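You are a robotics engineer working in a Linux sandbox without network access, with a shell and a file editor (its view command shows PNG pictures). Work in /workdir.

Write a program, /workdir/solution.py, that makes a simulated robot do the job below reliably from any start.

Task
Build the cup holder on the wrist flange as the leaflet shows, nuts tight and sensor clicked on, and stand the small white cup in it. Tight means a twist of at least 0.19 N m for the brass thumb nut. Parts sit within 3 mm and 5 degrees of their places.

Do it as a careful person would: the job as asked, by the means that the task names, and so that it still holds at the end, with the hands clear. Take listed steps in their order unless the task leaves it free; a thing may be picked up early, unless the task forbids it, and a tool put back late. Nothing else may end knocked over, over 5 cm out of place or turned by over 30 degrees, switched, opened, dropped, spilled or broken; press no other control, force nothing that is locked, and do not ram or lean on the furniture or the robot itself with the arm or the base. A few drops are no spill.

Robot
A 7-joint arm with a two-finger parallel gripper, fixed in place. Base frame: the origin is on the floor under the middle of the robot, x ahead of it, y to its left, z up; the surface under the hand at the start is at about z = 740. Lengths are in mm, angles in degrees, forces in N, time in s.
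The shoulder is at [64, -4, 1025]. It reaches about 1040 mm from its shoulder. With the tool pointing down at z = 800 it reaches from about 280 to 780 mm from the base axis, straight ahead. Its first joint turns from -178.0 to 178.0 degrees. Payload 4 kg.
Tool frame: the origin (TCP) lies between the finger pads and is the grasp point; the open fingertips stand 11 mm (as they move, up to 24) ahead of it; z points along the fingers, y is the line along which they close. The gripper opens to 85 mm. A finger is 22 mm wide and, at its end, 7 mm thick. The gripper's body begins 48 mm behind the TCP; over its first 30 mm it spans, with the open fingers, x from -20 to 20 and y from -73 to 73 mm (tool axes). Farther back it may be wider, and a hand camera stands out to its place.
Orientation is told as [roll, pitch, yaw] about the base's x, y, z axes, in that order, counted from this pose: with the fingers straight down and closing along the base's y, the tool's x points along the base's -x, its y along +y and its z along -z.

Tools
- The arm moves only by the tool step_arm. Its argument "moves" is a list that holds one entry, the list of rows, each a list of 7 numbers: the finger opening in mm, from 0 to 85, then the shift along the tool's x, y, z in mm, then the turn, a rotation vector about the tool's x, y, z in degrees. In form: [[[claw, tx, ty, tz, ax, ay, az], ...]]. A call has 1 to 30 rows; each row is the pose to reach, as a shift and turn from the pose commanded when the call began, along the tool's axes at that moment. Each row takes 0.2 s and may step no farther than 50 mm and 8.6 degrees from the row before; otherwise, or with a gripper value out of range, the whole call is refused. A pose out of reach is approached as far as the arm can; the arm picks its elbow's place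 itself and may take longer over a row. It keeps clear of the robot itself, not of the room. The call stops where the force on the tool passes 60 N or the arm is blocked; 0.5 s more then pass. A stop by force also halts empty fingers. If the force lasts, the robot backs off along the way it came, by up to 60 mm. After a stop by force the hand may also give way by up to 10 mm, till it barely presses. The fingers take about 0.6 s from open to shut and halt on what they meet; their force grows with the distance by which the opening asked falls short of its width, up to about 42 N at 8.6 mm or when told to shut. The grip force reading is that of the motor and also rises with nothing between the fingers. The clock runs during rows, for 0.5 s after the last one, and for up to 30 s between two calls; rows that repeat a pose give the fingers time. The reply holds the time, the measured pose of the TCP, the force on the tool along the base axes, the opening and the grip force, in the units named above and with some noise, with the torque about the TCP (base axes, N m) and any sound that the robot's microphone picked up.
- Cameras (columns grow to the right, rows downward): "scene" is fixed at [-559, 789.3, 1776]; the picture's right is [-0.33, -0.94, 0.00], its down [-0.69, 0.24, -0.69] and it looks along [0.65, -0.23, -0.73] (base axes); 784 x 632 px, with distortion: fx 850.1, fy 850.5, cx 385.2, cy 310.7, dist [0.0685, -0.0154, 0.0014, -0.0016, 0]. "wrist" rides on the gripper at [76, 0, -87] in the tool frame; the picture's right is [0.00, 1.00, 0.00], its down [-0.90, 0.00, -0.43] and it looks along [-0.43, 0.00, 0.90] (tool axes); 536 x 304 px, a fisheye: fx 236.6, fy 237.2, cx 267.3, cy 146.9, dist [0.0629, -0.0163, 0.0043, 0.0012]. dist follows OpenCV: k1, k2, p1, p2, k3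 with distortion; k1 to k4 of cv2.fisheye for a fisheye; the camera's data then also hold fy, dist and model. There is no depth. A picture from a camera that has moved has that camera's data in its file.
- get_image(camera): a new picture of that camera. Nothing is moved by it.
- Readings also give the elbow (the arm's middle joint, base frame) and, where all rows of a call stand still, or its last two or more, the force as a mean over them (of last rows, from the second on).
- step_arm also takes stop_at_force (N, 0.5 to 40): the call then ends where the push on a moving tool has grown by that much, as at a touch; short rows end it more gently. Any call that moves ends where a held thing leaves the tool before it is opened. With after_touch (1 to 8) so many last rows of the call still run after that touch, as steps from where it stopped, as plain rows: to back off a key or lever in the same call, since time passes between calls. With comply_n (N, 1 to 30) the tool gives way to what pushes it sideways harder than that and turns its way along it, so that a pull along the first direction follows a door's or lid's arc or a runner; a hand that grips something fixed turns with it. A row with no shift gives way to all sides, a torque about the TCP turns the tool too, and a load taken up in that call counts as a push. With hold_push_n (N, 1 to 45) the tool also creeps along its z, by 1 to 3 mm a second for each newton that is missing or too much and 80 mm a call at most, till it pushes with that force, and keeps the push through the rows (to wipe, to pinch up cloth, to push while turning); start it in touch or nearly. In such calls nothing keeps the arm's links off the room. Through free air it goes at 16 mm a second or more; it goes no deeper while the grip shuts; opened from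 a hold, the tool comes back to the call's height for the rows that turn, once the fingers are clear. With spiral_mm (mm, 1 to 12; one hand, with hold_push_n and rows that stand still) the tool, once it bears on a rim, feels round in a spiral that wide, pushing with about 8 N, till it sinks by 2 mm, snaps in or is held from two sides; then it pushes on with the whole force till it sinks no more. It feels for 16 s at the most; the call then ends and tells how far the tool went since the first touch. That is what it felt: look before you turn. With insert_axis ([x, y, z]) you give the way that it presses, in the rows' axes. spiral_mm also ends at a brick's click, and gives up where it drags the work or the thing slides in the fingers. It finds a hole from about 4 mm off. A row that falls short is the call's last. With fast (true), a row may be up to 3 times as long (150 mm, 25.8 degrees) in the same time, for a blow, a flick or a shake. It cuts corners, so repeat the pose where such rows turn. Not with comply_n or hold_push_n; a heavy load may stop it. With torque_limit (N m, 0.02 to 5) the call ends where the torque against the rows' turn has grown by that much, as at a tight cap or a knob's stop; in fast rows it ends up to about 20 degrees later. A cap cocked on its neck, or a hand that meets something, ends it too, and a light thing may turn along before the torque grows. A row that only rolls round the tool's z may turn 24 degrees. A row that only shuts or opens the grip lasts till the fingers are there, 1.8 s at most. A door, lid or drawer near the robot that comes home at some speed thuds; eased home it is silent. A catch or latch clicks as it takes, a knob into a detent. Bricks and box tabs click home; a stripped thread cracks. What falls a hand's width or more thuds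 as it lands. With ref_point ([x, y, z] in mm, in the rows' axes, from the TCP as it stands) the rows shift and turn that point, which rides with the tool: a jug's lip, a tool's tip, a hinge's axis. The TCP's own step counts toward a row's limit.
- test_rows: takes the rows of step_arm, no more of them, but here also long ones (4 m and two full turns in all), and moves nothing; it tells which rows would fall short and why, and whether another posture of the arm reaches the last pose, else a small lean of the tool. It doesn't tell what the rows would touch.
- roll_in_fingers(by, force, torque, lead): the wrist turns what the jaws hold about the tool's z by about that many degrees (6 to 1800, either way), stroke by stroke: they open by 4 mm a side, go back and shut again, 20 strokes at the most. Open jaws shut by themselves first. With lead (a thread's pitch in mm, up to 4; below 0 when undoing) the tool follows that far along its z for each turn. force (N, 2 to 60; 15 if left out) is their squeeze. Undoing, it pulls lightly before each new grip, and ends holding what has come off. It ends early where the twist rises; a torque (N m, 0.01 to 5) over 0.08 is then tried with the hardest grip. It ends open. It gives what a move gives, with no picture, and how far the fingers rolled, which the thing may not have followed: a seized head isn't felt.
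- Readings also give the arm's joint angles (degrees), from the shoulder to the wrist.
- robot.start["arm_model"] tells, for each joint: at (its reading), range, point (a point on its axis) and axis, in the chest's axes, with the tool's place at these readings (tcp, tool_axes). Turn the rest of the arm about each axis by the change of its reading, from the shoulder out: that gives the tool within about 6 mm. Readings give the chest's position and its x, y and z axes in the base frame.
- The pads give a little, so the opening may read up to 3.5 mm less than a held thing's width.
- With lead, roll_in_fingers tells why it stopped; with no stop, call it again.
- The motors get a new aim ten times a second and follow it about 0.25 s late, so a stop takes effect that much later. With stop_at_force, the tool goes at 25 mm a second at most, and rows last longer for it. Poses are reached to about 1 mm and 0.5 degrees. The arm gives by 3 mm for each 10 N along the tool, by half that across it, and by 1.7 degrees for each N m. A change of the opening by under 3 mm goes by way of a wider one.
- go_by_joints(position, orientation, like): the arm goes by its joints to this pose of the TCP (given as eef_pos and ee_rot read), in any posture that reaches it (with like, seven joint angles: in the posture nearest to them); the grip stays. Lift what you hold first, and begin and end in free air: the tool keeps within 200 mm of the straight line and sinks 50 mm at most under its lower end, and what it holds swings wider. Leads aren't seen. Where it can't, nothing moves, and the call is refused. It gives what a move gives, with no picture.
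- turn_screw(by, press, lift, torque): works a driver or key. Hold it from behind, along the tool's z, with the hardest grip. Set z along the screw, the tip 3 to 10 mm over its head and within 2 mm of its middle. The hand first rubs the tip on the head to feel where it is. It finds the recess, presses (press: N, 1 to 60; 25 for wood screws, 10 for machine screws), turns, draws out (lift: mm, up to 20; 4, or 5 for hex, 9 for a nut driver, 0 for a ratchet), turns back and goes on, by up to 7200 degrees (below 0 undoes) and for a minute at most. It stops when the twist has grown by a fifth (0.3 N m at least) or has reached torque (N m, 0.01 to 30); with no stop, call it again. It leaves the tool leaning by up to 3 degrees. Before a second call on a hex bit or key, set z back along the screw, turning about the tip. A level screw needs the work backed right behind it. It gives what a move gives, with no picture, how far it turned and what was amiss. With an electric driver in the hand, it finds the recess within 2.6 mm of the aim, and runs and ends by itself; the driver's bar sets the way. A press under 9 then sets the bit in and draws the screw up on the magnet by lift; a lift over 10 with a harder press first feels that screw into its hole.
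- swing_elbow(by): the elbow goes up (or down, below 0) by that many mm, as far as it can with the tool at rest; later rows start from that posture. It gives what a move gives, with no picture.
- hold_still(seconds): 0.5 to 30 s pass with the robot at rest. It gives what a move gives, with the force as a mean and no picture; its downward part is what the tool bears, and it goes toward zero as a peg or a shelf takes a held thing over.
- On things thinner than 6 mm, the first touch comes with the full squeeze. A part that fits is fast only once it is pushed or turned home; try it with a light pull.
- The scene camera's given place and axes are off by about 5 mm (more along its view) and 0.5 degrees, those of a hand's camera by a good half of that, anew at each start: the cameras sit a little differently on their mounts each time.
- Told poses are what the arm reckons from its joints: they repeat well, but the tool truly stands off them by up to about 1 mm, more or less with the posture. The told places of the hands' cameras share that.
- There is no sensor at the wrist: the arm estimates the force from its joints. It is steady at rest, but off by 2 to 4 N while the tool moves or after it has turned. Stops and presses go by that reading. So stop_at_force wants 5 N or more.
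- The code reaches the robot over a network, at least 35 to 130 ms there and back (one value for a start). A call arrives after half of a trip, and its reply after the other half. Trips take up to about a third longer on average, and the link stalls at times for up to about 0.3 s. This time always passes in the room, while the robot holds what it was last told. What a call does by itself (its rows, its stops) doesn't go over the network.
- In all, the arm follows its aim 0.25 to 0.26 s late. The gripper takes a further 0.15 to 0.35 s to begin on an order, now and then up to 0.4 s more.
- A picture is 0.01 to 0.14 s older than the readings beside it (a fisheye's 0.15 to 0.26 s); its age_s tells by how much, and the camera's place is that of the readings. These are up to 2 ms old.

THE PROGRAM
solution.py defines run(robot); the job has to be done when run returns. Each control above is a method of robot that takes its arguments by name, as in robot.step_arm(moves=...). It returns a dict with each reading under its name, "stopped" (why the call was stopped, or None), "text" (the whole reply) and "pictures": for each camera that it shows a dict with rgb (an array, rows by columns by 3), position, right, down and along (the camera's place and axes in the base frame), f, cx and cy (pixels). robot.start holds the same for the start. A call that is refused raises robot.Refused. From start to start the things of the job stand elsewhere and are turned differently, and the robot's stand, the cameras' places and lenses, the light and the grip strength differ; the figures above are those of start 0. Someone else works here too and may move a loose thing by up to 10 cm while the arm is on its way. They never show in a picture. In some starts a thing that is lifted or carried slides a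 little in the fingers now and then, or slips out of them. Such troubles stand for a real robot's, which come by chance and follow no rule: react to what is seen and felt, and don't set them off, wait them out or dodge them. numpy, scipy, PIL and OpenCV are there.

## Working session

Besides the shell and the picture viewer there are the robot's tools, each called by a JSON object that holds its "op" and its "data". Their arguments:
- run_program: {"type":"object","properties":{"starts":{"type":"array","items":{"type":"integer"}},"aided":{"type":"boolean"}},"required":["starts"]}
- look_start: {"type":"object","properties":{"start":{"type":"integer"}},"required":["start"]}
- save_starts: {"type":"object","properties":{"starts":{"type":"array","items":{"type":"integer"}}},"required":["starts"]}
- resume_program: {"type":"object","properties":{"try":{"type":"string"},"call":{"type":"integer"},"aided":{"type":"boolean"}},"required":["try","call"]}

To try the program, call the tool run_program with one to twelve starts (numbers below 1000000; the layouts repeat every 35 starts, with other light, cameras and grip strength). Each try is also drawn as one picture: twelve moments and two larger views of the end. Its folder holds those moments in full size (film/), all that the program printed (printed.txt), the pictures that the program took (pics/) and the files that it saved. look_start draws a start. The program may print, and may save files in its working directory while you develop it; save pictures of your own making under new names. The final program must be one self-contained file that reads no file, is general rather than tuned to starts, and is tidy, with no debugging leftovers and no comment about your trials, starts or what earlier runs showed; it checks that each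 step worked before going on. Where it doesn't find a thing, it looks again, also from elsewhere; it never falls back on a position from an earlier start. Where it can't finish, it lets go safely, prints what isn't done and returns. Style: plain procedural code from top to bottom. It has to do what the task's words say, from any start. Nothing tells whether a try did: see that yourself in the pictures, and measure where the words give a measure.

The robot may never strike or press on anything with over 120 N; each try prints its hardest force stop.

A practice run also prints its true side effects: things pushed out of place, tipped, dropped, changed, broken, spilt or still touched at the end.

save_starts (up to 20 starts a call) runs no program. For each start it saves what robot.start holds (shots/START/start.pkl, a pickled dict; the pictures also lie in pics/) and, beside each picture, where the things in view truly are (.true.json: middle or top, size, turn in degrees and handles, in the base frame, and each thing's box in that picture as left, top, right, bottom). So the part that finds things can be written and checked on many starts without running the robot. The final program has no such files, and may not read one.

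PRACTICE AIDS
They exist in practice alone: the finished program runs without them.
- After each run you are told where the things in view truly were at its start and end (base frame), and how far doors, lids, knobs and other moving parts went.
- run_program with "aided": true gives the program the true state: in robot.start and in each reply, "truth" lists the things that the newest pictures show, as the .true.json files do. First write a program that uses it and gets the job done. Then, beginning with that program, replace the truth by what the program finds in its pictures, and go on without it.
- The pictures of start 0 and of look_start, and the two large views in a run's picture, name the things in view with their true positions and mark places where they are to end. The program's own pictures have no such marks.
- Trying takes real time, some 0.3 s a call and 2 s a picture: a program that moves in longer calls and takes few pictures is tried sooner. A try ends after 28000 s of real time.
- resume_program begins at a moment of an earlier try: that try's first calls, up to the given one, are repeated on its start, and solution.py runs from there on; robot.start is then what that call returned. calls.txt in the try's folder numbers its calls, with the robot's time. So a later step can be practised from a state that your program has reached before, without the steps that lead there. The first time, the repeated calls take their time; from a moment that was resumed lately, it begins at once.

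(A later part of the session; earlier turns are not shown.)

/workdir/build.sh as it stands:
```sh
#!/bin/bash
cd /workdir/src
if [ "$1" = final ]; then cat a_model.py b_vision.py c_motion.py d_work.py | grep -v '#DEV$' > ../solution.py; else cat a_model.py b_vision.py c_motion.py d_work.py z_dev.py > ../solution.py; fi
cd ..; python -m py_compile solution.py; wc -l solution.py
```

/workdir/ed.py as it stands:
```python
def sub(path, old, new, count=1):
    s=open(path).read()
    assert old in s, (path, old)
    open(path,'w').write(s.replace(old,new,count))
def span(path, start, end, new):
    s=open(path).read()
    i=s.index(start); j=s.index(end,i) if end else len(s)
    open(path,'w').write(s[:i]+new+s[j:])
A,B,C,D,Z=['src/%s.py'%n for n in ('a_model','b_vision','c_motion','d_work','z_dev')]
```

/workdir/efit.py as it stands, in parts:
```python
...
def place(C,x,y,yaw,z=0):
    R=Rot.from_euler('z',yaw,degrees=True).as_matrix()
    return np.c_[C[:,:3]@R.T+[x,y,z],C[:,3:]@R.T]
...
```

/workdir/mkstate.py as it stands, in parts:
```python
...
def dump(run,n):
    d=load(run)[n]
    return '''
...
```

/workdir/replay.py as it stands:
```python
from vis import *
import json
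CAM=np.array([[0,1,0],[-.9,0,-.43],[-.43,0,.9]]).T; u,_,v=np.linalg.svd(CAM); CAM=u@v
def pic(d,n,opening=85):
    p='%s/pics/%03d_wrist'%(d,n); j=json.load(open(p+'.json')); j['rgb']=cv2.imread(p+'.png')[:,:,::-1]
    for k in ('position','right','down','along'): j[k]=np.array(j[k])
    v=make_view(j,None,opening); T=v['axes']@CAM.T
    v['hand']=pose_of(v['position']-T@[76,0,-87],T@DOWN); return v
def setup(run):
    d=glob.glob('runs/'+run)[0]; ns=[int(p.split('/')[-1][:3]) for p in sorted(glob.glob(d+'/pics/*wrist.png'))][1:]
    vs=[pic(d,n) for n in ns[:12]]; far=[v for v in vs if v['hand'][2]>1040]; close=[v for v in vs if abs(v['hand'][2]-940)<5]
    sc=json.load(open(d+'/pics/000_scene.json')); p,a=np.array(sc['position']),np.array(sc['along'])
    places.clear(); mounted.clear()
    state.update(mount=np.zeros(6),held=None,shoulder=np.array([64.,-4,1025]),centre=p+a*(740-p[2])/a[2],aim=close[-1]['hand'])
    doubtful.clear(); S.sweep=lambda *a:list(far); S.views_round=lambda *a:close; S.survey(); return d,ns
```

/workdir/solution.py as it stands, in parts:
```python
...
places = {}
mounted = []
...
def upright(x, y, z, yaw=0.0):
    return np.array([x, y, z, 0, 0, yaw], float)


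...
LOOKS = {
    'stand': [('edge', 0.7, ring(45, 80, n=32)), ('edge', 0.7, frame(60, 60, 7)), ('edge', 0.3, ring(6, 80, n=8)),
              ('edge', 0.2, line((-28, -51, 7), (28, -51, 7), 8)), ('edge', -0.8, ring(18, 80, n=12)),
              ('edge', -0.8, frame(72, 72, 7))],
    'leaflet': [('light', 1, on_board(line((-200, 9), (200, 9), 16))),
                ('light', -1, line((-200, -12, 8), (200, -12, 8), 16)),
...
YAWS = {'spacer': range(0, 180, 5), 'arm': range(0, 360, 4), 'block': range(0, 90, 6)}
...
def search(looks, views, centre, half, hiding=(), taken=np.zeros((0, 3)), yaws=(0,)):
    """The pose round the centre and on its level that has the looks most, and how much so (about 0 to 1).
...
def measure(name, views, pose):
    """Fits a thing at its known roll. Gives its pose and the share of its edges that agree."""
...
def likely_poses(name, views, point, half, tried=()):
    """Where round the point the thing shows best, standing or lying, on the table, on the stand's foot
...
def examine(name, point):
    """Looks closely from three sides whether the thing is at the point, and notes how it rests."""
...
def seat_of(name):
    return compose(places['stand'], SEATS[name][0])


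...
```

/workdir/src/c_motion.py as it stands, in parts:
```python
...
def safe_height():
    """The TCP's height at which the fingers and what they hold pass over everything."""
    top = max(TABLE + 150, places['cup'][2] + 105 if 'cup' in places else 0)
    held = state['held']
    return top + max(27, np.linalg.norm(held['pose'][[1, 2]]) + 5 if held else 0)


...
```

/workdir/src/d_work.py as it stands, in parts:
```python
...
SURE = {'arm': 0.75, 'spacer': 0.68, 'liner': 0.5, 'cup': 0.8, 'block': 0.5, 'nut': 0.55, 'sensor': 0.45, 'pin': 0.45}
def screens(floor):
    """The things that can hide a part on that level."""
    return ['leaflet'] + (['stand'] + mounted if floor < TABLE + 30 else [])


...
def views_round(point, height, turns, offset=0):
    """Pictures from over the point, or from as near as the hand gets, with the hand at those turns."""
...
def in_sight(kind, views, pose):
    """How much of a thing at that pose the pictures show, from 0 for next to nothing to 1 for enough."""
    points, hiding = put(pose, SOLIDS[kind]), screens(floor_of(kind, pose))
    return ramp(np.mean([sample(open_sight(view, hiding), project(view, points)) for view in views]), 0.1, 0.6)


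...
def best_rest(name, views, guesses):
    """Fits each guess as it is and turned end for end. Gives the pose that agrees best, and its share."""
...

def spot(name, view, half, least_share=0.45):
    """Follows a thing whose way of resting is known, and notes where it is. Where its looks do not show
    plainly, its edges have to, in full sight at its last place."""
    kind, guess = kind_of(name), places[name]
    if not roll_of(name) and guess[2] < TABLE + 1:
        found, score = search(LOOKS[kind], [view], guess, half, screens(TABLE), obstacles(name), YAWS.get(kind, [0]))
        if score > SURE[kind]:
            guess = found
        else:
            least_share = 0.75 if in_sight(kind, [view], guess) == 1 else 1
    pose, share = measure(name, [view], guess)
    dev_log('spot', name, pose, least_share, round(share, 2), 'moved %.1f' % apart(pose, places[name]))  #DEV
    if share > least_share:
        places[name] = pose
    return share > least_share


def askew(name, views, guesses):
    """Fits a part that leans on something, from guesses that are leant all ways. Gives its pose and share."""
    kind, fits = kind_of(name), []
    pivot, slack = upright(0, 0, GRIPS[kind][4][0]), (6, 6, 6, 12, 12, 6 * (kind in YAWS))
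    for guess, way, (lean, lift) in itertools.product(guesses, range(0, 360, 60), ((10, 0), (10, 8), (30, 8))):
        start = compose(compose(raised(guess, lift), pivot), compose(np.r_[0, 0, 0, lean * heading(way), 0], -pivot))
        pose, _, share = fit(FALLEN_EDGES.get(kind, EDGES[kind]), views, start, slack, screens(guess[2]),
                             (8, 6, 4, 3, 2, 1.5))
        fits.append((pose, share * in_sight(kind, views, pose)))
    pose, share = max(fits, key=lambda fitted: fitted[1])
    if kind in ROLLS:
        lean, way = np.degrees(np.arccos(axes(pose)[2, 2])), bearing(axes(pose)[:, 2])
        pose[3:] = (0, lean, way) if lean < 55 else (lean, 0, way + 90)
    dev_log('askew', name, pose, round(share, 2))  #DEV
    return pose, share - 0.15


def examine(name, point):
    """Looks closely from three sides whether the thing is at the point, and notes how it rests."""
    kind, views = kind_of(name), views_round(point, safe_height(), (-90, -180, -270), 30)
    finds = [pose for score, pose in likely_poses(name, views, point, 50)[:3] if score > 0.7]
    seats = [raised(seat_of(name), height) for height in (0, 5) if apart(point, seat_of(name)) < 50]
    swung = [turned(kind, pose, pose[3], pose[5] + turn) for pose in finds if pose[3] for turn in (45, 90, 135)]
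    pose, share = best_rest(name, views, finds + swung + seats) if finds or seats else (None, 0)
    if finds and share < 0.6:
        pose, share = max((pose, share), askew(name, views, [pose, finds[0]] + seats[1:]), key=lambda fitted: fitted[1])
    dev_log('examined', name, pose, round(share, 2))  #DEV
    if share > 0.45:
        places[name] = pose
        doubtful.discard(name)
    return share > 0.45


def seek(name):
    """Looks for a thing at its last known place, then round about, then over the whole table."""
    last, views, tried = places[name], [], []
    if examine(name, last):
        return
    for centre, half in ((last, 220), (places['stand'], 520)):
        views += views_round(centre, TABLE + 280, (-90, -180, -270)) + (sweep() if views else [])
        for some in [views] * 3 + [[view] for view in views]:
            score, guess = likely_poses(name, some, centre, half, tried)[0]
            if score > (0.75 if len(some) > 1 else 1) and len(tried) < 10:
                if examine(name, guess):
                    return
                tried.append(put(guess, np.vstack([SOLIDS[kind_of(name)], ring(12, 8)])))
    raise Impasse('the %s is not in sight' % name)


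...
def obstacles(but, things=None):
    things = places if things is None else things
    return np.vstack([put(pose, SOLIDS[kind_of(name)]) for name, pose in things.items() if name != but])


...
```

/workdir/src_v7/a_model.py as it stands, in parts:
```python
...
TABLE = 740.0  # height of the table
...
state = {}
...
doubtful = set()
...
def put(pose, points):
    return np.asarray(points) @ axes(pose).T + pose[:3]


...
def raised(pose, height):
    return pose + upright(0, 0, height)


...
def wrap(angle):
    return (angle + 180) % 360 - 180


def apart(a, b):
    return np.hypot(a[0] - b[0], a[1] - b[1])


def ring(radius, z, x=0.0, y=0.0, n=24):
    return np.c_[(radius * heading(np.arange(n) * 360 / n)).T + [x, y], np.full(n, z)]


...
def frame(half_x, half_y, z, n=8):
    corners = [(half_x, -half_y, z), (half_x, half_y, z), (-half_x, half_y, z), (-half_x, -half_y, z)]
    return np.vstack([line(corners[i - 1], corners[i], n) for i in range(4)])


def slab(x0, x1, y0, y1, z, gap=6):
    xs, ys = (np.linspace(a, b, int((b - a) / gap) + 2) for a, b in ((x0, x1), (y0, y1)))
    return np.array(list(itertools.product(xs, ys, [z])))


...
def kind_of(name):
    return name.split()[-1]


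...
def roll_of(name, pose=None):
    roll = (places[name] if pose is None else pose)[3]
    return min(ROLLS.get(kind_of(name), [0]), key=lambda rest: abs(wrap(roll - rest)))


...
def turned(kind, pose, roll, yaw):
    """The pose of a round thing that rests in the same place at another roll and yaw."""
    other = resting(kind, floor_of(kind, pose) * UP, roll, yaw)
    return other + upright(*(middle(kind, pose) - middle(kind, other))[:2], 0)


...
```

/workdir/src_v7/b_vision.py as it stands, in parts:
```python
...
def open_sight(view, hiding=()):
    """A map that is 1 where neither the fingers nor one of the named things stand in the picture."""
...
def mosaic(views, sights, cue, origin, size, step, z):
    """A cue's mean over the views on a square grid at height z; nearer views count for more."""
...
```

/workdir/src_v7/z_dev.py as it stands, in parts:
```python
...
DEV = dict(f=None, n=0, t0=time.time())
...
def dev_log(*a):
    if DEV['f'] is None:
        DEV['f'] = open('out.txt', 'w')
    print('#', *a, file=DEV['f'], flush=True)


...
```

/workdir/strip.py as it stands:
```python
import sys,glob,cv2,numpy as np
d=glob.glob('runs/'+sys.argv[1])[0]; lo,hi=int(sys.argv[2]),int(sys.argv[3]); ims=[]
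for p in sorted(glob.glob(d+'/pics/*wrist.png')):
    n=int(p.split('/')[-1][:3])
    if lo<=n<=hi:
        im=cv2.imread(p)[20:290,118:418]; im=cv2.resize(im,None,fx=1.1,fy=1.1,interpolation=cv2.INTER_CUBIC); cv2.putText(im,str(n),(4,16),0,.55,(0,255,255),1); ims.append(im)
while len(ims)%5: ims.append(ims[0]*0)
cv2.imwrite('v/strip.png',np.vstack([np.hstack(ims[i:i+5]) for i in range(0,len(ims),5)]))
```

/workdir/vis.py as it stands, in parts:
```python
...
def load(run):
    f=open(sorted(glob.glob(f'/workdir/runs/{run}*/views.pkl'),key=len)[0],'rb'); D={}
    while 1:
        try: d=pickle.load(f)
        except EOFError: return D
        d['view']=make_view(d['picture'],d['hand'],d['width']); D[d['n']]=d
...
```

```bash
cd /workdir && cat > camlist.py <<'EOF'
import glob,json,sys
d=glob.glob('runs/'+sys.argv[1])[0]
out=[]
for p in sorted(glob.glob(d+'/pics/*wrist.json'),key=lambda p:int(p.split('/')[-1].split('_')[0]))[int(sys.argv[2]):int(sys.argv[3])]:
    j=json.load(open(p)); out.append('%s(%d,%d,%d)'%(p.split('/')[-1].split('_')[0],*j['position']))
print(' '.join(out))
EOF
python camlist.py 034_start118 12 50; python camlist.py 034_start217 12 70; python strip.py 034_start118 150 215; cp v/strip.png v/strip118.png
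```

```text
057(484,405,1003) 062(484,404,943) 080(52,765,1015) 084(56,765,917) 093(-50,688,1000) 098(54,766,1003) 102(162,690,1003) 107(161,609,953) 112(159,605,826) 130(95,581,1002) 136(224,660,1003) 140(302,530,1003) 145(219,630,1003) 149(219,630,906) 158(401,556,966) 164(401,556,1003) 168(121,626,1003) 172(113,631,873) 177(113,630,848) 185(58,583,1003) 189(184,668,1003) 193(270,544,1003) 199(90,578,1106) 203(179,639,1106) 207(240,550,1106) 213(-21,574,1002) 217(89,675,1003) 221(191,565,1003) 227(279,540,1106) 231(383,569,1106) 236(412,465,1106) 241(390,378,1160) 245(279,466,1159) 250(148,522,1160) 254(9,543,1160) 258(474,262,1160) 262(526,132,1160) 267(543,-9,1159)
056(543,341,1003) 061(543,342,942) 067(399,440,1002) 072(549,432,1003) 076(540,282,1003) 081(533,323,1003) 086(533,323,943) 104(91,672,1002) 108(92,671,907) 119(471,483,967) 125(470,483,1003) 130(211,587,1003) 134(210,587,873) 139(210,587,849) 147(220,534,1003) 151(366,578,1003) 156(411,435,1002) 160(311,566,1003) 164(311,567,873) 169(311,566,849) 176(471,484,977) 182(471,483,1000) 188(220,756,1014) 192(220,756,893) 208(123,597,1003) 213(123,598,886) 217(123,597,853) 224(393,452,981) 229(394,452,1003) 234(477,606,1002) 238(475,605,881) 246(491,506,984) 267(512,435,1002) 271(333,578,1003) 275(333,578,881) 282(281,566,1004) 286(425,603,1002) 291(462,457,1003) 296(305,550,1105) 300(410,576,1106) 304(436,472,1106) 310(266,495,1002) 314(413,523,1003) 318(443,375,1003) 323(396,518,1003) 328(547,525,1003) 332(553,374,1003) 337(319,533,1003) 341(467,557,1002) 345(491,408,1002) 351(253,523,1002) 355(399,560,1003) 359(436,414,1002) 364(281,534,1003) 369(428,567,1003) 373(460,419,1002) 378(294,506,1003) 382(443,531,1003)
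```

View /workdir/v/strip118.png

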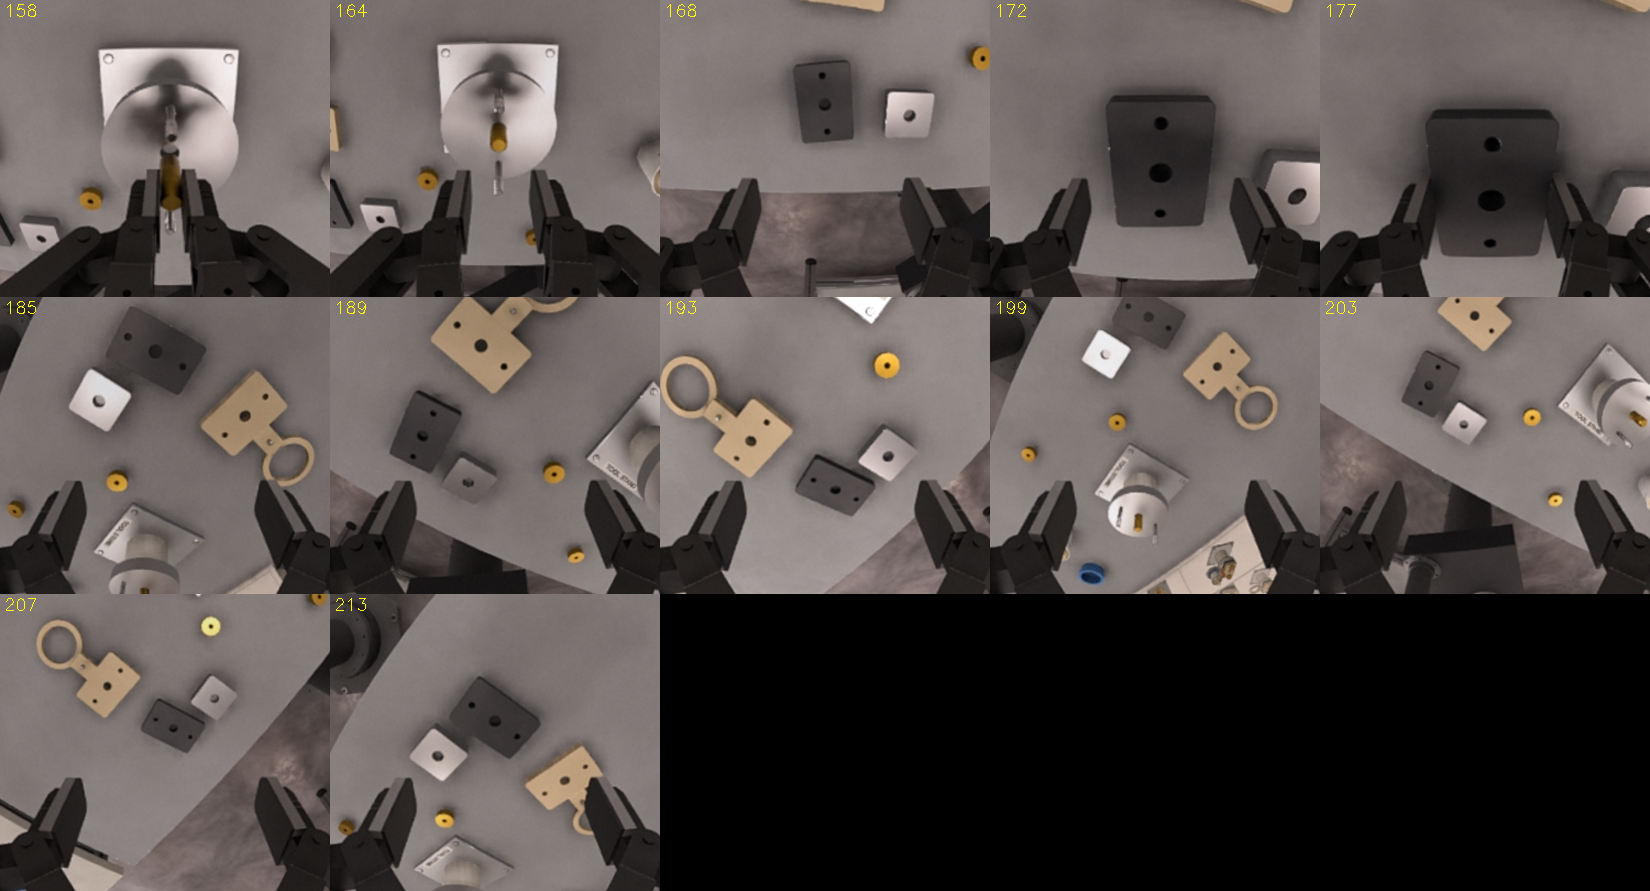

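View /workdir/runs/034_start217/film.png

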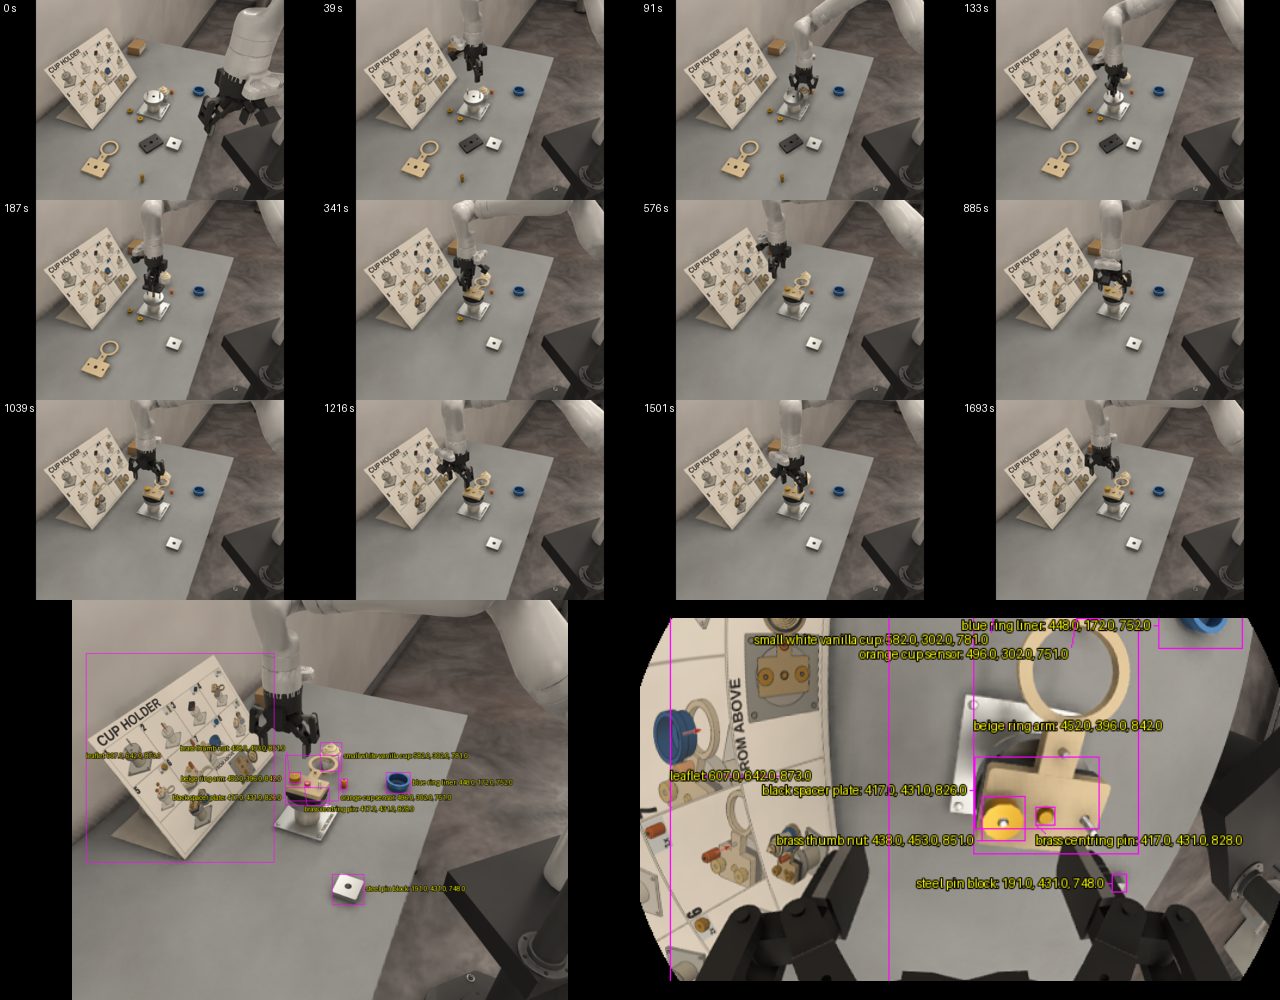

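```bash
cd /workdir && ./build.sh && cat > t60.py <<'EOF'
from replay import *
np.set_printoptions(precision=2,suppress=True,linewidth=200)
S.dev_log=lambda *a:None
d,ns=setup('034_start118')
for k,v in places.items(): print(k,v)
S.dev_log=print
places['cup']=upright(439,316,740); places['pin']=seat_of('pin'); mounted.append('pin')
for group,pt in (((185,189,193),(165,560)),((213,217,221),(85,568))):
    vs=[pic(d,n) for n in group]
    S.views_round=lambda *a:vs
    places['spacer']=upright(*pt,740)
    print(examine('spacer',upright(*pt,740)))
    for v in vs+[None]:
        print('  ',search(LOOKS['spacer'],[v] if v else vs,upright(83,568,740),20,(),yaws=YAWS['spacer']))
    print(measure('spacer',vs,upright(83,568,740,50)))
vs=[pic(d,n) for n in (199,203,207)]
print(likely_poses('spacer',vs,upright(165,560,740),220))
EOF
python t60.py; cp final_034.py solution.py
```

```text
1446 solution.py
stand [346.18 502.71 740.     0.    -0.   -45.08]
leaflet [580.56 534.88 740.     0.     0.   -48.94]
arm [163.18 649.71 740.     0.     0.    36.  ]
spacer [ 67.18 571.71 740.     0.     0.    45.  ]
liner [570.18 338.71 740.     0.     0.     0.  ]
cup [410.18 424.71 740.     0.     0.     0.  ]
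block [120.18 502.71 740.     0.     0.    48.  ]
first nut [246.18 328.71 740.     0.     0.     0.  ]
second nut [218.18 494.71 740.     0.     0.     0.  ]
sensor [502.18 192.71 740.     0.     0.     0.  ]
pin [ 54.18 710.71 740.     0.     0.     0.  ]
   likely spacer [(0.46, array([111., 578., 740.,   0.,   0., 135.]))]
examined spacer None 0
False
   (array([ 77., 553., 740.,   0.,   0., 135.]), np.float32(0.66024935))
   (array([ 86., 571., 740.,   0.,   0.,  50.]), np.float32(0.7830626))
   (array([ 89., 568., 740.,   0.,   0.,  50.]), np.float32(1.0058866))
   (array([ 83., 571., 740.,   0.,   0.,  45.]), np.float32(0.63265043))
(array([ 82.92, 568.36, 740.  ,   0.  ,  -0.  ,  50.3 ]), np.float64(0.8851851851851852))
   likely spacer [(1.02, array([ 79., 553., 740.,   0.,   0., 145.]))]
   rest spacer [ 78.84 554.21 740.     0.    -0.   140.09] share 0.17 merit 0.23
askew spacer [ 81.15 560.11 752.53  -0.14 -12.64 135.01] 0.24
examined spacer [ 78.84 554.21 740.     0.    -0.   140.09] 0.17
False
   (array([ 74., 550., 740.,   0.,   0., 135.]), np.float32(0.78520644))
   (array([ 80., 553., 740.,   0.,   0., 145.]), np.float32(0.7744237))
   (array([ 86., 568., 740.,   0.,   0.,  45.]), np.float32(0.8986114))
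   (array([ 77., 553., 740.,   0.,   0., 145.]), np.float32(0.6850432))
(array([ 83.23, 568.35, 740.  ,   0.  ,  -0.  ,  50.51]), np.float64(0.837037037037037))
   likely spacer [(1.25, array([ 84., 569., 740.,   0.,   0.,  45.])), (0.46, array([331., 560., 748.,   0.,   0.,  25.])), (0.39, array([295., 563., 820.,   0.,   0.,  45.]))]
[(np.float32(1.250177), array([ 84., 569., 740.,   0.,   0.,  45.])), (np.float32(0.4595021), array([331.18, 559.71, 748.  ,   0.  ,   0.  ,  25.  ])), (np.float32(0.3856063), array([295.18, 562.71, 820.  ,   0.  ,   0.  ,  45.  ]))]
```

```bash
cd /workdir && python - <<'EOF'
from ed import *
span(D, "def spot(name", "def askew", '''def spot(name, view, half, least_share=0.45):
    """Follows a thing whose way of resting is known, and notes where it is. Where its looks do not lead
    to it, its edges have to show plainly, in full sight at its last place."""
    kind, last = kind_of(name), places[name]
    guesses = [(last, least_share)]
    if not roll_of(name) and last[2] < TABLE + 1:
        found, score = search(LOOKS[kind], [view], last, half, screens(TABLE), obstacles(name), YAWS.get(kind, [0]))
        guesses = [(found, least_share)] if score > SURE[kind] else []
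        guesses += [(last, 0.75)] if in_sight(kind, [view], last) == 1 else []
    for guess, least in guesses:
        pose, share = measure(name, [view], guess)
        dev_log('spot', name, pose, least, round(share, 2), 'moved %.1f' % apart(pose, last))  #DEV
        if share > least:
            places[name] = pose
            return True
    return False


''')
span(D, "def examine(name", "def seek", '''def examine(name, point):
    """Looks closely from three sides whether the thing is at the point, and notes how it rests. Where the
    pictures taken together lead to no good fit, each is searched alone, and the thing may lean."""
    kind, views = kind_of(name), views_round(point, safe_height(), (-90, -180, -270), 30)
    seats = [raised(seat_of(name), height) for height in (0, 5) if apart(point, seat_of(name)) < 50]
    fits, finds = [best_rest(name, views, seats) if seats else (None, 0)], []
    for some in [views] + [[view] for view in views]:
        fresh = [pose for score, pose in likely_poses(name, some, point, 50)[:3] if score > 0.7]
        swung = [turned(kind, pose, pose[3], pose[5] + turn) for pose in fresh if pose[3] for turn in (45, 90, 135)]
        fits, finds = fits + ([best_rest(name, views, fresh + swung + seats)] if fresh else []), finds + fresh
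        pose, share = max(fits, key=lambda fitted: fitted[1])
        if share > 0.6:
            break
    if finds and share < 0.6:
        pose, share = max((pose, share), askew(name, views, [pose, finds[0]] + seats[1:]), key=lambda fitted: fitted[1])
    dev_log('examined', name, pose, round(share, 2))  #DEV
    if share > 0.45:
        places[name] = pose
        doubtful.discard(name)
    return share > 0.45


''')
EOF
./build.sh; python t60.py | tail -32 | cut -c1-200; grep -c examined runs/*/out.txt | grep -v ':0' | tr '\n' ' '
```

```text
1453 solution.py
sensor [502.18 192.71 740.     0.     0.     0.  ]
pin [ 54.18 710.71 740.     0.     0.     0.  ]
   likely spacer [(0.46, array([111., 578., 740.,   0.,   0., 135.]))]
   likely spacer [(0.45, array([111., 602., 740.,   0.,   0.,  45.]))]
   likely spacer [(0.66, array([111., 581., 740.,   0.,   0., 135.]))]
   likely spacer [(0.77, array([111., 572., 740.,   0.,   0., 130.]))]
   rest spacer [107.2  570.95 740.     0.    -0.   126.58] share 0.07 merit 0.13
askew spacer [102.71 570.03 739.84  -0.46   1.83 140.19] 0.26
examined spacer [102.71 570.03 739.84  -0.46   1.83 140.19] 0.11
False
   (array([ 77., 553., 740.,   0.,   0., 135.]), np.float32(0.66024935))
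   (array([ 86., 571., 740.,   0.,   0.,  50.]), np.float32(0.7830626))
   (array([ 89., 568., 740.,   0.,   0.,  50.]), np.float32(1.0058866))
   (array([ 83., 571., 740.,   0.,   0.,  45.]), np.float32(0.63265043))
(array([ 82.92, 568.36, 740.  ,   0.  ,  -0.  ,  50.3 ]), np.float64(0.8851851851851852))
   likely spacer [(1.02, array([ 79., 553., 740.,   0.,   0., 145.]))]
   rest spacer [ 78.84 554.21 740.     0.    -0.   140.09] share 0.17 merit 0.23
   likely spacer [(1.15, array([ 73., 550., 740.,   0.,   0., 135.]))]
   rest spacer [ 72.6  547.12 740.     0.    -0.   135.8 ] share 0.19 merit 0.25
   likely spacer [(1.15, array([ 79., 553., 740.,   0.,   0., 145.]))]
   rest spacer [ 78.84 554.21 740.     0.    -0.   140.09] share 0.17 merit 0.23
   likely spacer [(1.32, array([ 85., 568., 740.,   0.,   0.,  45.]))]
   rest spacer [ 83.23 568.35 740.     0.    -0.    50.49] share 0.84 merit 0.90
examined spacer [ 83.23 568.35 740.     0.    -0.    50.49] 0.84
True
   (array([ 74., 550., 740.,   0.,   0., 135.]), np.float32(0.78520644))
   (array([ 80., 553., 740.,   0.,   0., 145.]), np.float32(0.7744237))
   (array([ 86., 568., 740.,   0.,   0.,  45.]), np.float32(0.8986114))
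   (array([ 77., 553., 740.,   0.,   0., 145.]), np.float32(0.6850432))
(array([ 83.23, 568.35, 740.  ,   0.  ,  -0.  ,  50.51]), np.float64(0.837037037037037))
   likely spacer [(1.25, array([ 84., 569., 740.,   0.,   0.,  45.])), (0.46, array([331., 560., 748.,   0.,   0.,  25.])), (0.39, array([295., 563., 820.,   0.,   0.,  45.]))]
[(np.float32(1.250177), array([ 84., 569., 740.,   0.,   0.,  45.])), (np.float32(0.4595021), array([331.18, 559.71, 748.  ,   0.  ,   0.  ,  25.  ])), (np.float32(0.3856063), array([295.18, 562.71, 8
runs/020_start0/out.txt:30 runs/020_start11/out.txt:66 runs/020_start2/out.txt:55 runs/021_start100/out.txt:1 runs/021_start101/out.txt:2 runs/021_start102/out.txt:4 runs/021_start15/out.txt:5 runs/021_start27/out.txt:20 runs/021_start3/out.txt:2 runs/021_start7/out.txt:22 runs/021_start9/out.txt:37 runs/025_start0/out.txt:14 runs/025_start1/out.txt:10 runs/025_start101/out.txt:12 runs/025_start12/out.txt:8 runs/025_start13/out.txt:24 runs/025_start14/out.txt:24 runs/025_start16/out.txt:7 runs/025_start19/out.txt:6 runs/025_start4/out.txt:18 runs/025_start5/out.txt:19 runs/025_start7/out.txt:8 runs/025_start8/out.txt:5 runs/032_start113/out.txt:5 runs/032_start116/out.txt:5 runs/032_start128/out.txt:4 runs/032_start136/out.txt:1 
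```

```bash
cd /workdir && cat > t61.py <<'EOF'
from replay import *
S.dev_log=lambda *a:None
d,ns=setup('034_start118')
vs=[pic(d,n) for n in (213,217,221)]
rows=[]
for cue in ('dark','edge','light'):
    row=[]
    for some in [[v] for v in vs]+[vs]:
        m=mosaic(some,[open_sight(v) for v in some],cue,np.array([0,470.]),200,1,752)
        if cue=='light': m=(m+0.6)/2.1
        row.append(cv2.resize((m*255).clip(0,255).astype(np.uint8),None,fx=1.8,fy=1.8))
    rows.append(np.hstack(row))
cv2.imwrite('v/m.png',np.vstack(rows))
EOF
python t61.py
```

```text
(no output)
```

View /workdir/v/m.png

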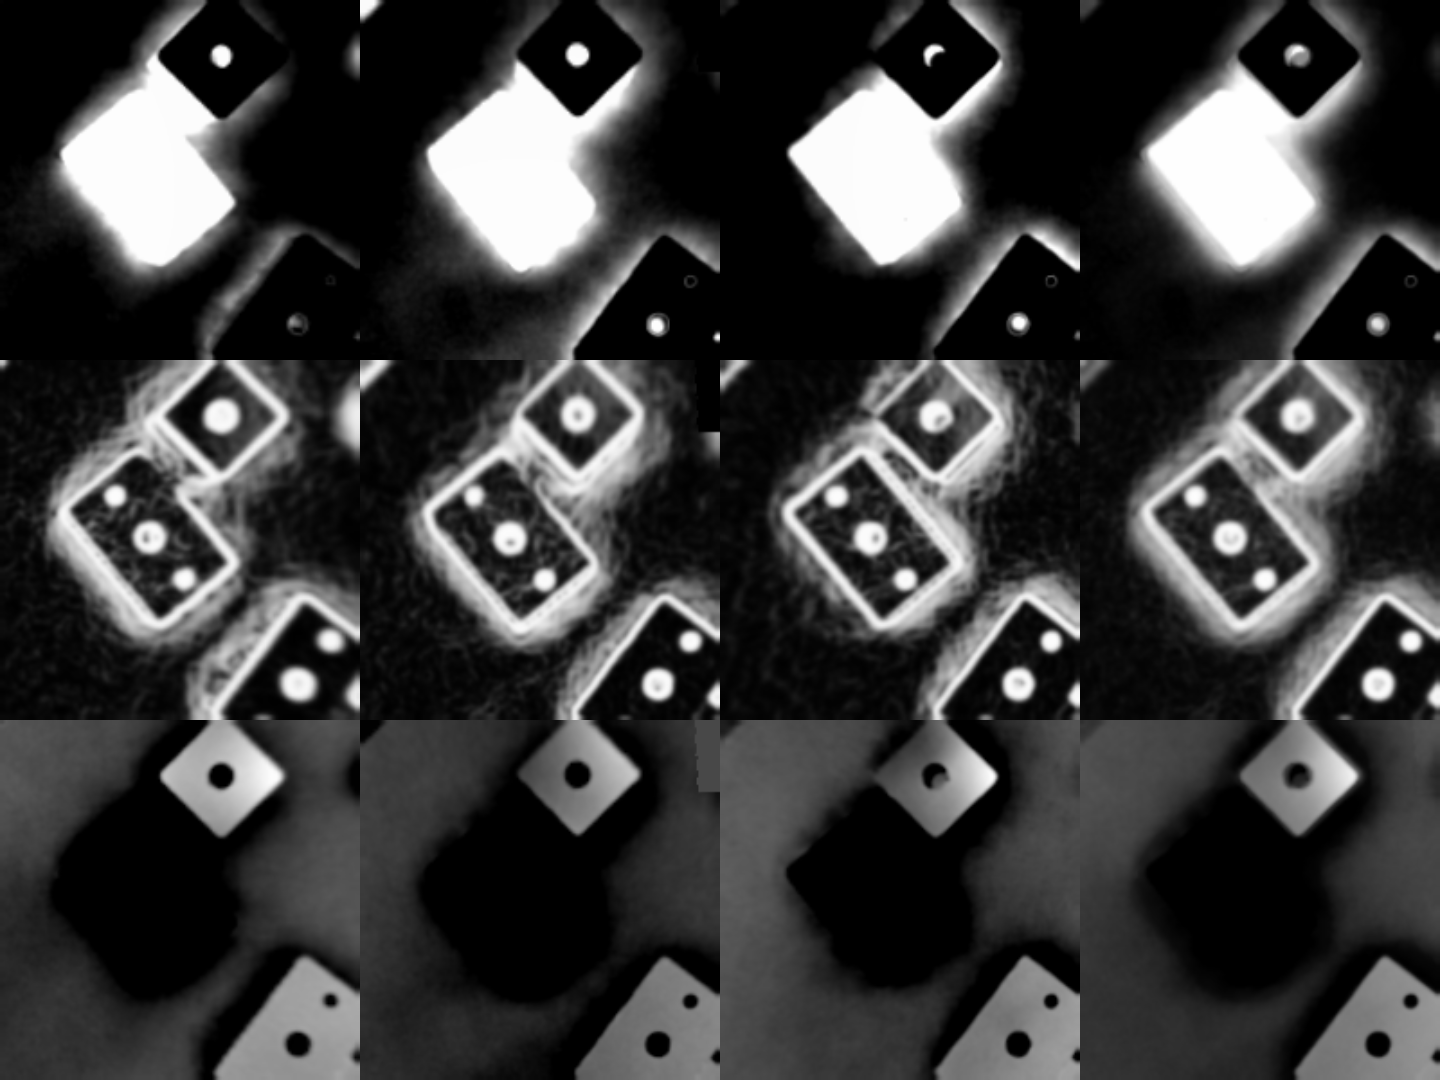

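```bash
cd /workdir && cat geo.py | head -30; cat > t62.py <<'EOF'
from replay import *
import geo, pickle, sys
S.dev_log=lambda *a:None
data=[]
for d in sorted(glob.glob('runs/026_start*')+glob.glob('runs/029_start*')+glob.glob('runs/033_start*')+glob.glob('runs/034_start*'))[int(sys.argv[1])::2]:
    try: d,ns=setup(d[5:])
    except Exception as e: print(d,e); continue
    data.append(dict(d=d,ns=sorted(ns),places=dict(places),mount=state['mount'],colour=state['table colour'],table=state['table']))
pickle.dump(data,open('surveys%s.pkl'%sys.argv[1],'wb'))
EOF
(OMP_NUM_THREADS=1 python t62.py 0 & OMP_NUM_THREADS=1 python t62.py 1; wait); ls -la surveys*.pkl
```

```text
import numpy as np, cv2, pickle, json
from scipy.spatial.transform import Rotation as Rot
R0=np.diag([-1.,1,-1])
def axes(p):
    M=np.array([p['right'],p['down'],p['along']],float).T
    u,_,v=np.linalg.svd(M); return u@v
def proj(p,P):
    c=(np.asarray(P,float)-p['position'])@axes(p)
    d=p['dist']
    if p['model']=='fisheye':
        r=np.hypot(c[...,0],c[...,1])+1e-12; t=np.arctan2(r,c[...,2]); t2=t*t
        s=t*(1+t2*(d[0]+t2*(d[1]+t2*(d[2]+t2*d[3]))))/r
        x,y=c[...,0]*s,c[...,1]*s
    else:
        a,b=c[...,0]/c[...,2],c[...,1]/c[...,2]; r2=a*a+b*b
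        k=1+r2*(d[0]+r2*(d[1]+r2*d[4]))
        x=a*k+2*d[2]*a*b+d[3]*(r2+2*a*a); y=b*k+d[2]*(r2+2*b*b)+2*d[3]*a*b
    return np.stack([p['f']*x+p['cx'],p['fy']*y+p['cy']],-1)
def rays(p,uv):
    uv=np.asarray(uv,float).reshape(-1,1,2)
    K=np.array([[p['f'],0,p['cx']],[0,p['fy'],p['cy']],[0,0,1]])
    n=(cv2.fisheye.undistortPoints(uv,K,np.array(p['dist'],float)) if p['model']=='fisheye' else cv2.undistortPoints(uv,K,np.array(p['dist'],float))).reshape(-1,2)
    r=np.c_[n,np.ones(len(n))]@axes(p).T
    return r/np.linalg.norm(r,axis=1)[:,None]
def onz(p,uv,z):
    r=rays(p,uv); return p['position']+r*((z-p['position'][2])/r[:,2])[:,None]
def tri(ps,uvs):
    A=0;b=0
    for p,uv in zip(ps,uvs):
        r=rays(p,uv)[0]; M=np.eye(3)-np.outer(r,r); A=A+M; b=b+M@p['position']
-rw-r--r-- 1 agent agent 31420 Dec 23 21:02 surveys0.pkl
-rw-r--r-- 1 agent agent 31087 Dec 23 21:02 surveys1.pkl
```

```bash
cd /workdir && cat > t63.py <<'EOF'
from replay import *
import pickle, sys
S.dev_log=lambda *a:None
data=pickle.load(open('surveys0.pkl','rb'))+pickle.load(open('surveys1.pkl','rb'))
holes=np.vstack([ring(3,12,x,n=4) for x in (-30,30)]+[ring(6,12,n=4)])
smooth=np.array(list(itertools.product((-17,17),(-16,-8,0,8,16),[12])),float)
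V={'old':LOOKS['spacer'],
 'A':[('dark',1,frame(36,22,12,6)),('dark',-1,frame(52,38,12,6)),('edge',0.4,frame(42,28,12,6)),('edge',-0.4,frame(52,38,12,6)),('edge',0.6,holes),('edge',-0.8,smooth)],
 'B':[('dark',0.7,frame(36,22,12,6)),('dark',-0.7,frame(54,40,12,6)),('edge',0.3,frame(42,28,12,6)),('edge',-0.3,frame(54,40,12,6)),('edge',0.5,holes),('edge',-0.7,smooth)],
 'C':[('dark',0.8,frame(36,22,12,6)),('dark',-1,frame(54,40,12,6)),('edge',0.4,frame(42,28,12,6)),('edge',-0.4,frame(54,40,12,6)),('edge',0.4,holes),('edge',-0.5,smooth)]}
R={k:dict(sv=[],sf=[],se=[],hv=[],hf=[],he=[],seat=[],empty=[]) for k in V}
def err(p,t): return max(apart(p,t),abs(wrap(2*(p[5]-t[5])))/2)
for e in data[int(sys.argv[1])::2]:
    d,ns=e['d'],e['ns']; places.clear(); places.update(e['places']); state.update(mount=e['mount']); state['table colour']=e['colour']; mounted.clear()
    vs=[pic(d,n) for n in ns[:11]]
    t,sh=measure('spacer',vs,places['spacer'])
    later=[pic(d,n) for n in ns[11:45]]
    highs=[v for v in later if v['position'][2]>990 and apart(v['hand'],t)<60 and measure('spacer',[v],t)[1]>0.6][:2]
    st=seat_of('spacer'); ov=[v for v in later if v['position'][2]>990 and apart(v['hand'],st)<10]
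    for k,L in V.items():
        r=R[k]; others=obstacles('spacer')
        p,s=search(L,vs,places['stand'],400,screens(TABLE),others,YAWS['spacer']); r['sv'].append(s); r['se'].append(err(p,t))
        r['sf'].append(search(L,vs,places['stand'],400,screens(TABLE),np.vstack([others,put(t,slab(-55,55,-40,40,12))]),range(0,180,10))[1])
        for v in highs:
            p,s=search(L,[v],t,120,screens(TABLE),others,YAWS['spacer']); r['hv'].append(s); r['he'].append(err(p,t))
            r['hf'].append(search(L,[v],t,120,screens(TABLE),np.vstack([others,put(t,slab(-55,55,-40,40,12))]),range(0,180,10))[1])
        if len(ov)>1:
            r['empty'].append(search(L,[ov[0]],st,6,yaws=[st[5]])[1]); r['seat'].append(search(L,[ov[1]],st,6,yaws=[st[5]])[1])
pickle.dump(R,open('/tmp/R%s.pkl'%sys.argv[1],'wb'))
if sys.argv[1]=='0':
    d,ns=setup('034_start118'); t=upright(83,568,740,50)
    for k,L in V.items():
        out=[]
        for g in ((185,189,193),(213,217,221),(199,203,207)):
            vs=[pic(d,n) for n in g]
            for some in [vs]+[[v] for v in vs]:
                p,s=search(L,some,t,50,screens(TABLE),obstacles('spacer'),YAWS['spacer']); out.append('%.2f/%d'%(s,err(p,t)))
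        print(k,' '.join(out))
EOF
(OMP_NUM_THREADS=1 python t63.py 0 & OMP_NUM_THREADS=1 python t63.py 1; wait); python - <<'EOF'
import pickle,numpy as np
np.set_printoptions(precision=2,suppress=True,linewidth=200)
a,b=[pickle.load(open('/tmp/R%d.pkl'%i,'rb')) for i in (0,1)]
for k in a:
    print(k)
    for m in a[k]:
        x=np.sort(np.array(a[k][m]+b[k][m],float)); print('   ',m,len(x),x[:5],'med %.2f'%np.median(x),x[-5:])
EOF
```

```text
old 0.63/5 0.66/85 0.78/4 1.01/6 0.69/85 0.79/85 0.77/85 0.90/5 0.85/5 0.83/5 0.92/4 0.86/5
A 1.20/0 1.06/0 1.33/3 1.39/3 1.27/0 1.25/0 1.20/3 1.40/0 1.37/0 1.33/0 1.39/3 1.35/3
B 0.94/0 0.84/0 1.04/3 1.07/3 1.00/0 0.99/0 0.95/0 1.09/0 1.06/0 1.04/0 1.07/3 1.05/3
C 0.94/0 0.81/0 1.04/3 1.13/5 0.99/0 0.97/0 0.94/3 1.11/0 1.07/0 1.05/0 1.09/3 1.07/3
Traceback (most recent call last):
  File "/workdir/t63.py", line 17, in <module>
    later=[pic(d,n) for n in ns[11:45]]
           ~~~^^^^^
  File "/workdir/replay.py", line 5, in pic
    p='%s/pics/%03d_wrist'%(d,n); j=json.load(open(p+'.json')); j['rgb']=cv2.imread(p+'.png')[:,:,::-1]
                                              ~~~~^^^^^^^^^^^
FileNotFoundError: [Errno 2] No such file or directory: 'runs/034_start217/pics/100_wrist.json'
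Traceback (most recent call last):
  File "<stdin>", line 3, in <module>
FileNotFoundError: [Errno 2] No such file or directory: '/tmp/R1.pkl'
```

```bash
cd /workdir && sed -i "s/ns=\[int(p.split('\/')\[-1\]\[:3\]) for p in sorted(glob.glob(d+'\/pics\/\*wrist.png'))\]\[1:\]/ns=sorted(int(p.split('\/')[-1].split('_')[0]) for p in glob.glob(d+'\/pics\/*wrist.png'))[1:]/" replay.py && sed -i "s/int(p.split('\/')\[-1\]\[:3\])/int(p.split('\/')[-1].split('_')[0])/" strip.py && (OMP_NUM_THREADS=1 python t62.py 0 & OMP_NUM_THREADS=1 python t62.py 1; wait); (OMP_NUM_THREADS=1 python t63.py 0 >/dev/null & OMP_NUM_THREADS=1 python t63.py 1; wait); cat > t64.py <<'EOF'
import pickle,numpy as np
np.set_printoptions(precision=2,suppress=True,linewidth=200)
a,b=[pickle.load(open('/tmp/R%d.pkl'%i,'rb')) for i in (0,1)]
for k in a:
    print(k)
    for m in a[k]:
        x=np.sort(np.array(a[k][m]+b[k][m],float)); print('   ',m,len(x),x[:5],'med %.2f'%np.median(x),x[-5:])
EOF
python t64.py
```

```text
old
    sv 48 [0.62 0.65 0.72 0.72 0.73] med 0.90 [1.02 1.03 1.04 1.05 1.07]
    sf 48 [0.24 0.25 0.26 0.27 0.27] med 0.34 [0.38 0.39 0.4  0.4  0.4 ]
    se 48 [1.22 1.61 1.66 1.76 1.78] med 3.63 [ 7.52  8.34  8.4   8.41 11.68]
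    hv 54 [0.63 0.66 0.68 0.7  0.74] med 0.97 [1.15 1.17 1.17 1.18 1.2 ]
    hf 54 [0.18 0.19 0.21 0.22 0.25] med 0.35 [0.44 0.45 0.45 0.48 0.49]
    he 54 [1.67 1.68 3.   3.   3.  ] med 4.24 [ 8.32  8.41 12.8  13.94 16.6 ]
    seat 46 [0.08 0.15 1.03 1.03 1.04] med 1.15 [1.2  1.2  1.22 1.22 1.23]
    empty 46 [-0.19 -0.16 -0.16 -0.12 -0.11] med -0.01 [0.08 0.09 0.09 0.09 0.1 ]
A
    sv 48 [1.09 1.16 1.17 1.2  1.22] med 1.32 [1.45 1.45 1.46 1.49 1.51]
    sf 48 [0.28 0.28 0.28 0.29 0.29] med 0.35 [0.41 0.41 0.42 0.43 0.44]
    se 48 [0.53 0.55 0.72 0.81 1.01] med 2.02 [3.41 3.63 3.94 4.1  5.06]
    hv 54 [1.16 1.17 1.17 1.18 1.19] med 1.40 [1.58 1.58 1.61 1.63 1.66]
    hf 54 [0.3  0.36 0.37 0.37 0.38] med 0.48 [0.56 0.57 0.57 0.58 0.59]
    he 54 [0.01 0.06 0.07 0.08 0.12] med 1.77 [ 3.94  4.1   4.13  8.94 11.6 ]
    seat 46 [0.31 0.44 1.23 1.3  1.33] med 1.45 [1.53 1.53 1.53 1.56 1.56]
    empty 46 [0.08 0.08 0.09 0.09 0.11] med 0.19 [0.29 0.32 0.33 0.33 0.34]
B
    sv 48 [0.89 0.89 0.9  0.94 0.95] med 1.04 [1.12 1.13 1.13 1.16 1.17]
    sf 48 [0.2  0.2  0.22 0.22 0.22] med 0.25 [0.3  0.31 0.31 0.31 0.32]
    se 48 [0.53 0.55 0.72 0.81 1.01] med 1.86 [2.74 3.1  3.34 4.13 5.06]
    hv 54 [0.91 0.93 0.94 0.96 0.96] med 1.10 [1.22 1.23 1.27 1.28 1.3 ]
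    hf 54 [0.22 0.26 0.28 0.28 0.28] med 0.36 [0.41 0.42 0.44 0.44 0.45]
    he 54 [0.01 0.07 0.08 0.12 0.21] med 1.68 [ 3.41  4.94  5.87  8.94 11.6 ]
    seat 46 [0.27 0.32 0.81 0.84 0.86] med 0.99 [1.07 1.08 1.08 1.08 1.1 ]
    empty 46 [0.   0.   0.02 0.02 0.02] med 0.10 [0.2  0.22 0.22 0.22 0.23]
C
    sv 48 [0.9  0.94 0.96 0.98 0.98] med 1.07 [1.17 1.18 1.18 1.22 1.24]
    sf 48 [0.19 0.23 0.23 0.24 0.24] med 0.28 [0.32 0.32 0.33 0.34 0.34]
    se 48 [0.53 0.55 0.72 1.01 1.07] med 2.02 [3.1  3.34 3.6  4.13 5.06]
    hv 54 [0.94 0.95 0.96 0.98 0.99] med 1.16 [1.29 1.29 1.33 1.34 1.37]
    hf 54 [0.22 0.23 0.26 0.27 0.27] med 0.37 [0.43 0.44 0.44 0.44 0.46]
    he 54 [0.01 0.06 0.07 0.08 0.12] med 1.69 [ 3.    3.    5.87  8.94 11.6 ]
    seat 46 [0.22 0.29 0.86 0.86 0.93] med 1.06 [1.13 1.14 1.15 1.15 1.15]
    empty 46 [-0.07 -0.06 -0.04 -0.03 -0.02] med 0.04 [0.11 0.12 0.12 0.13 0.19]
```

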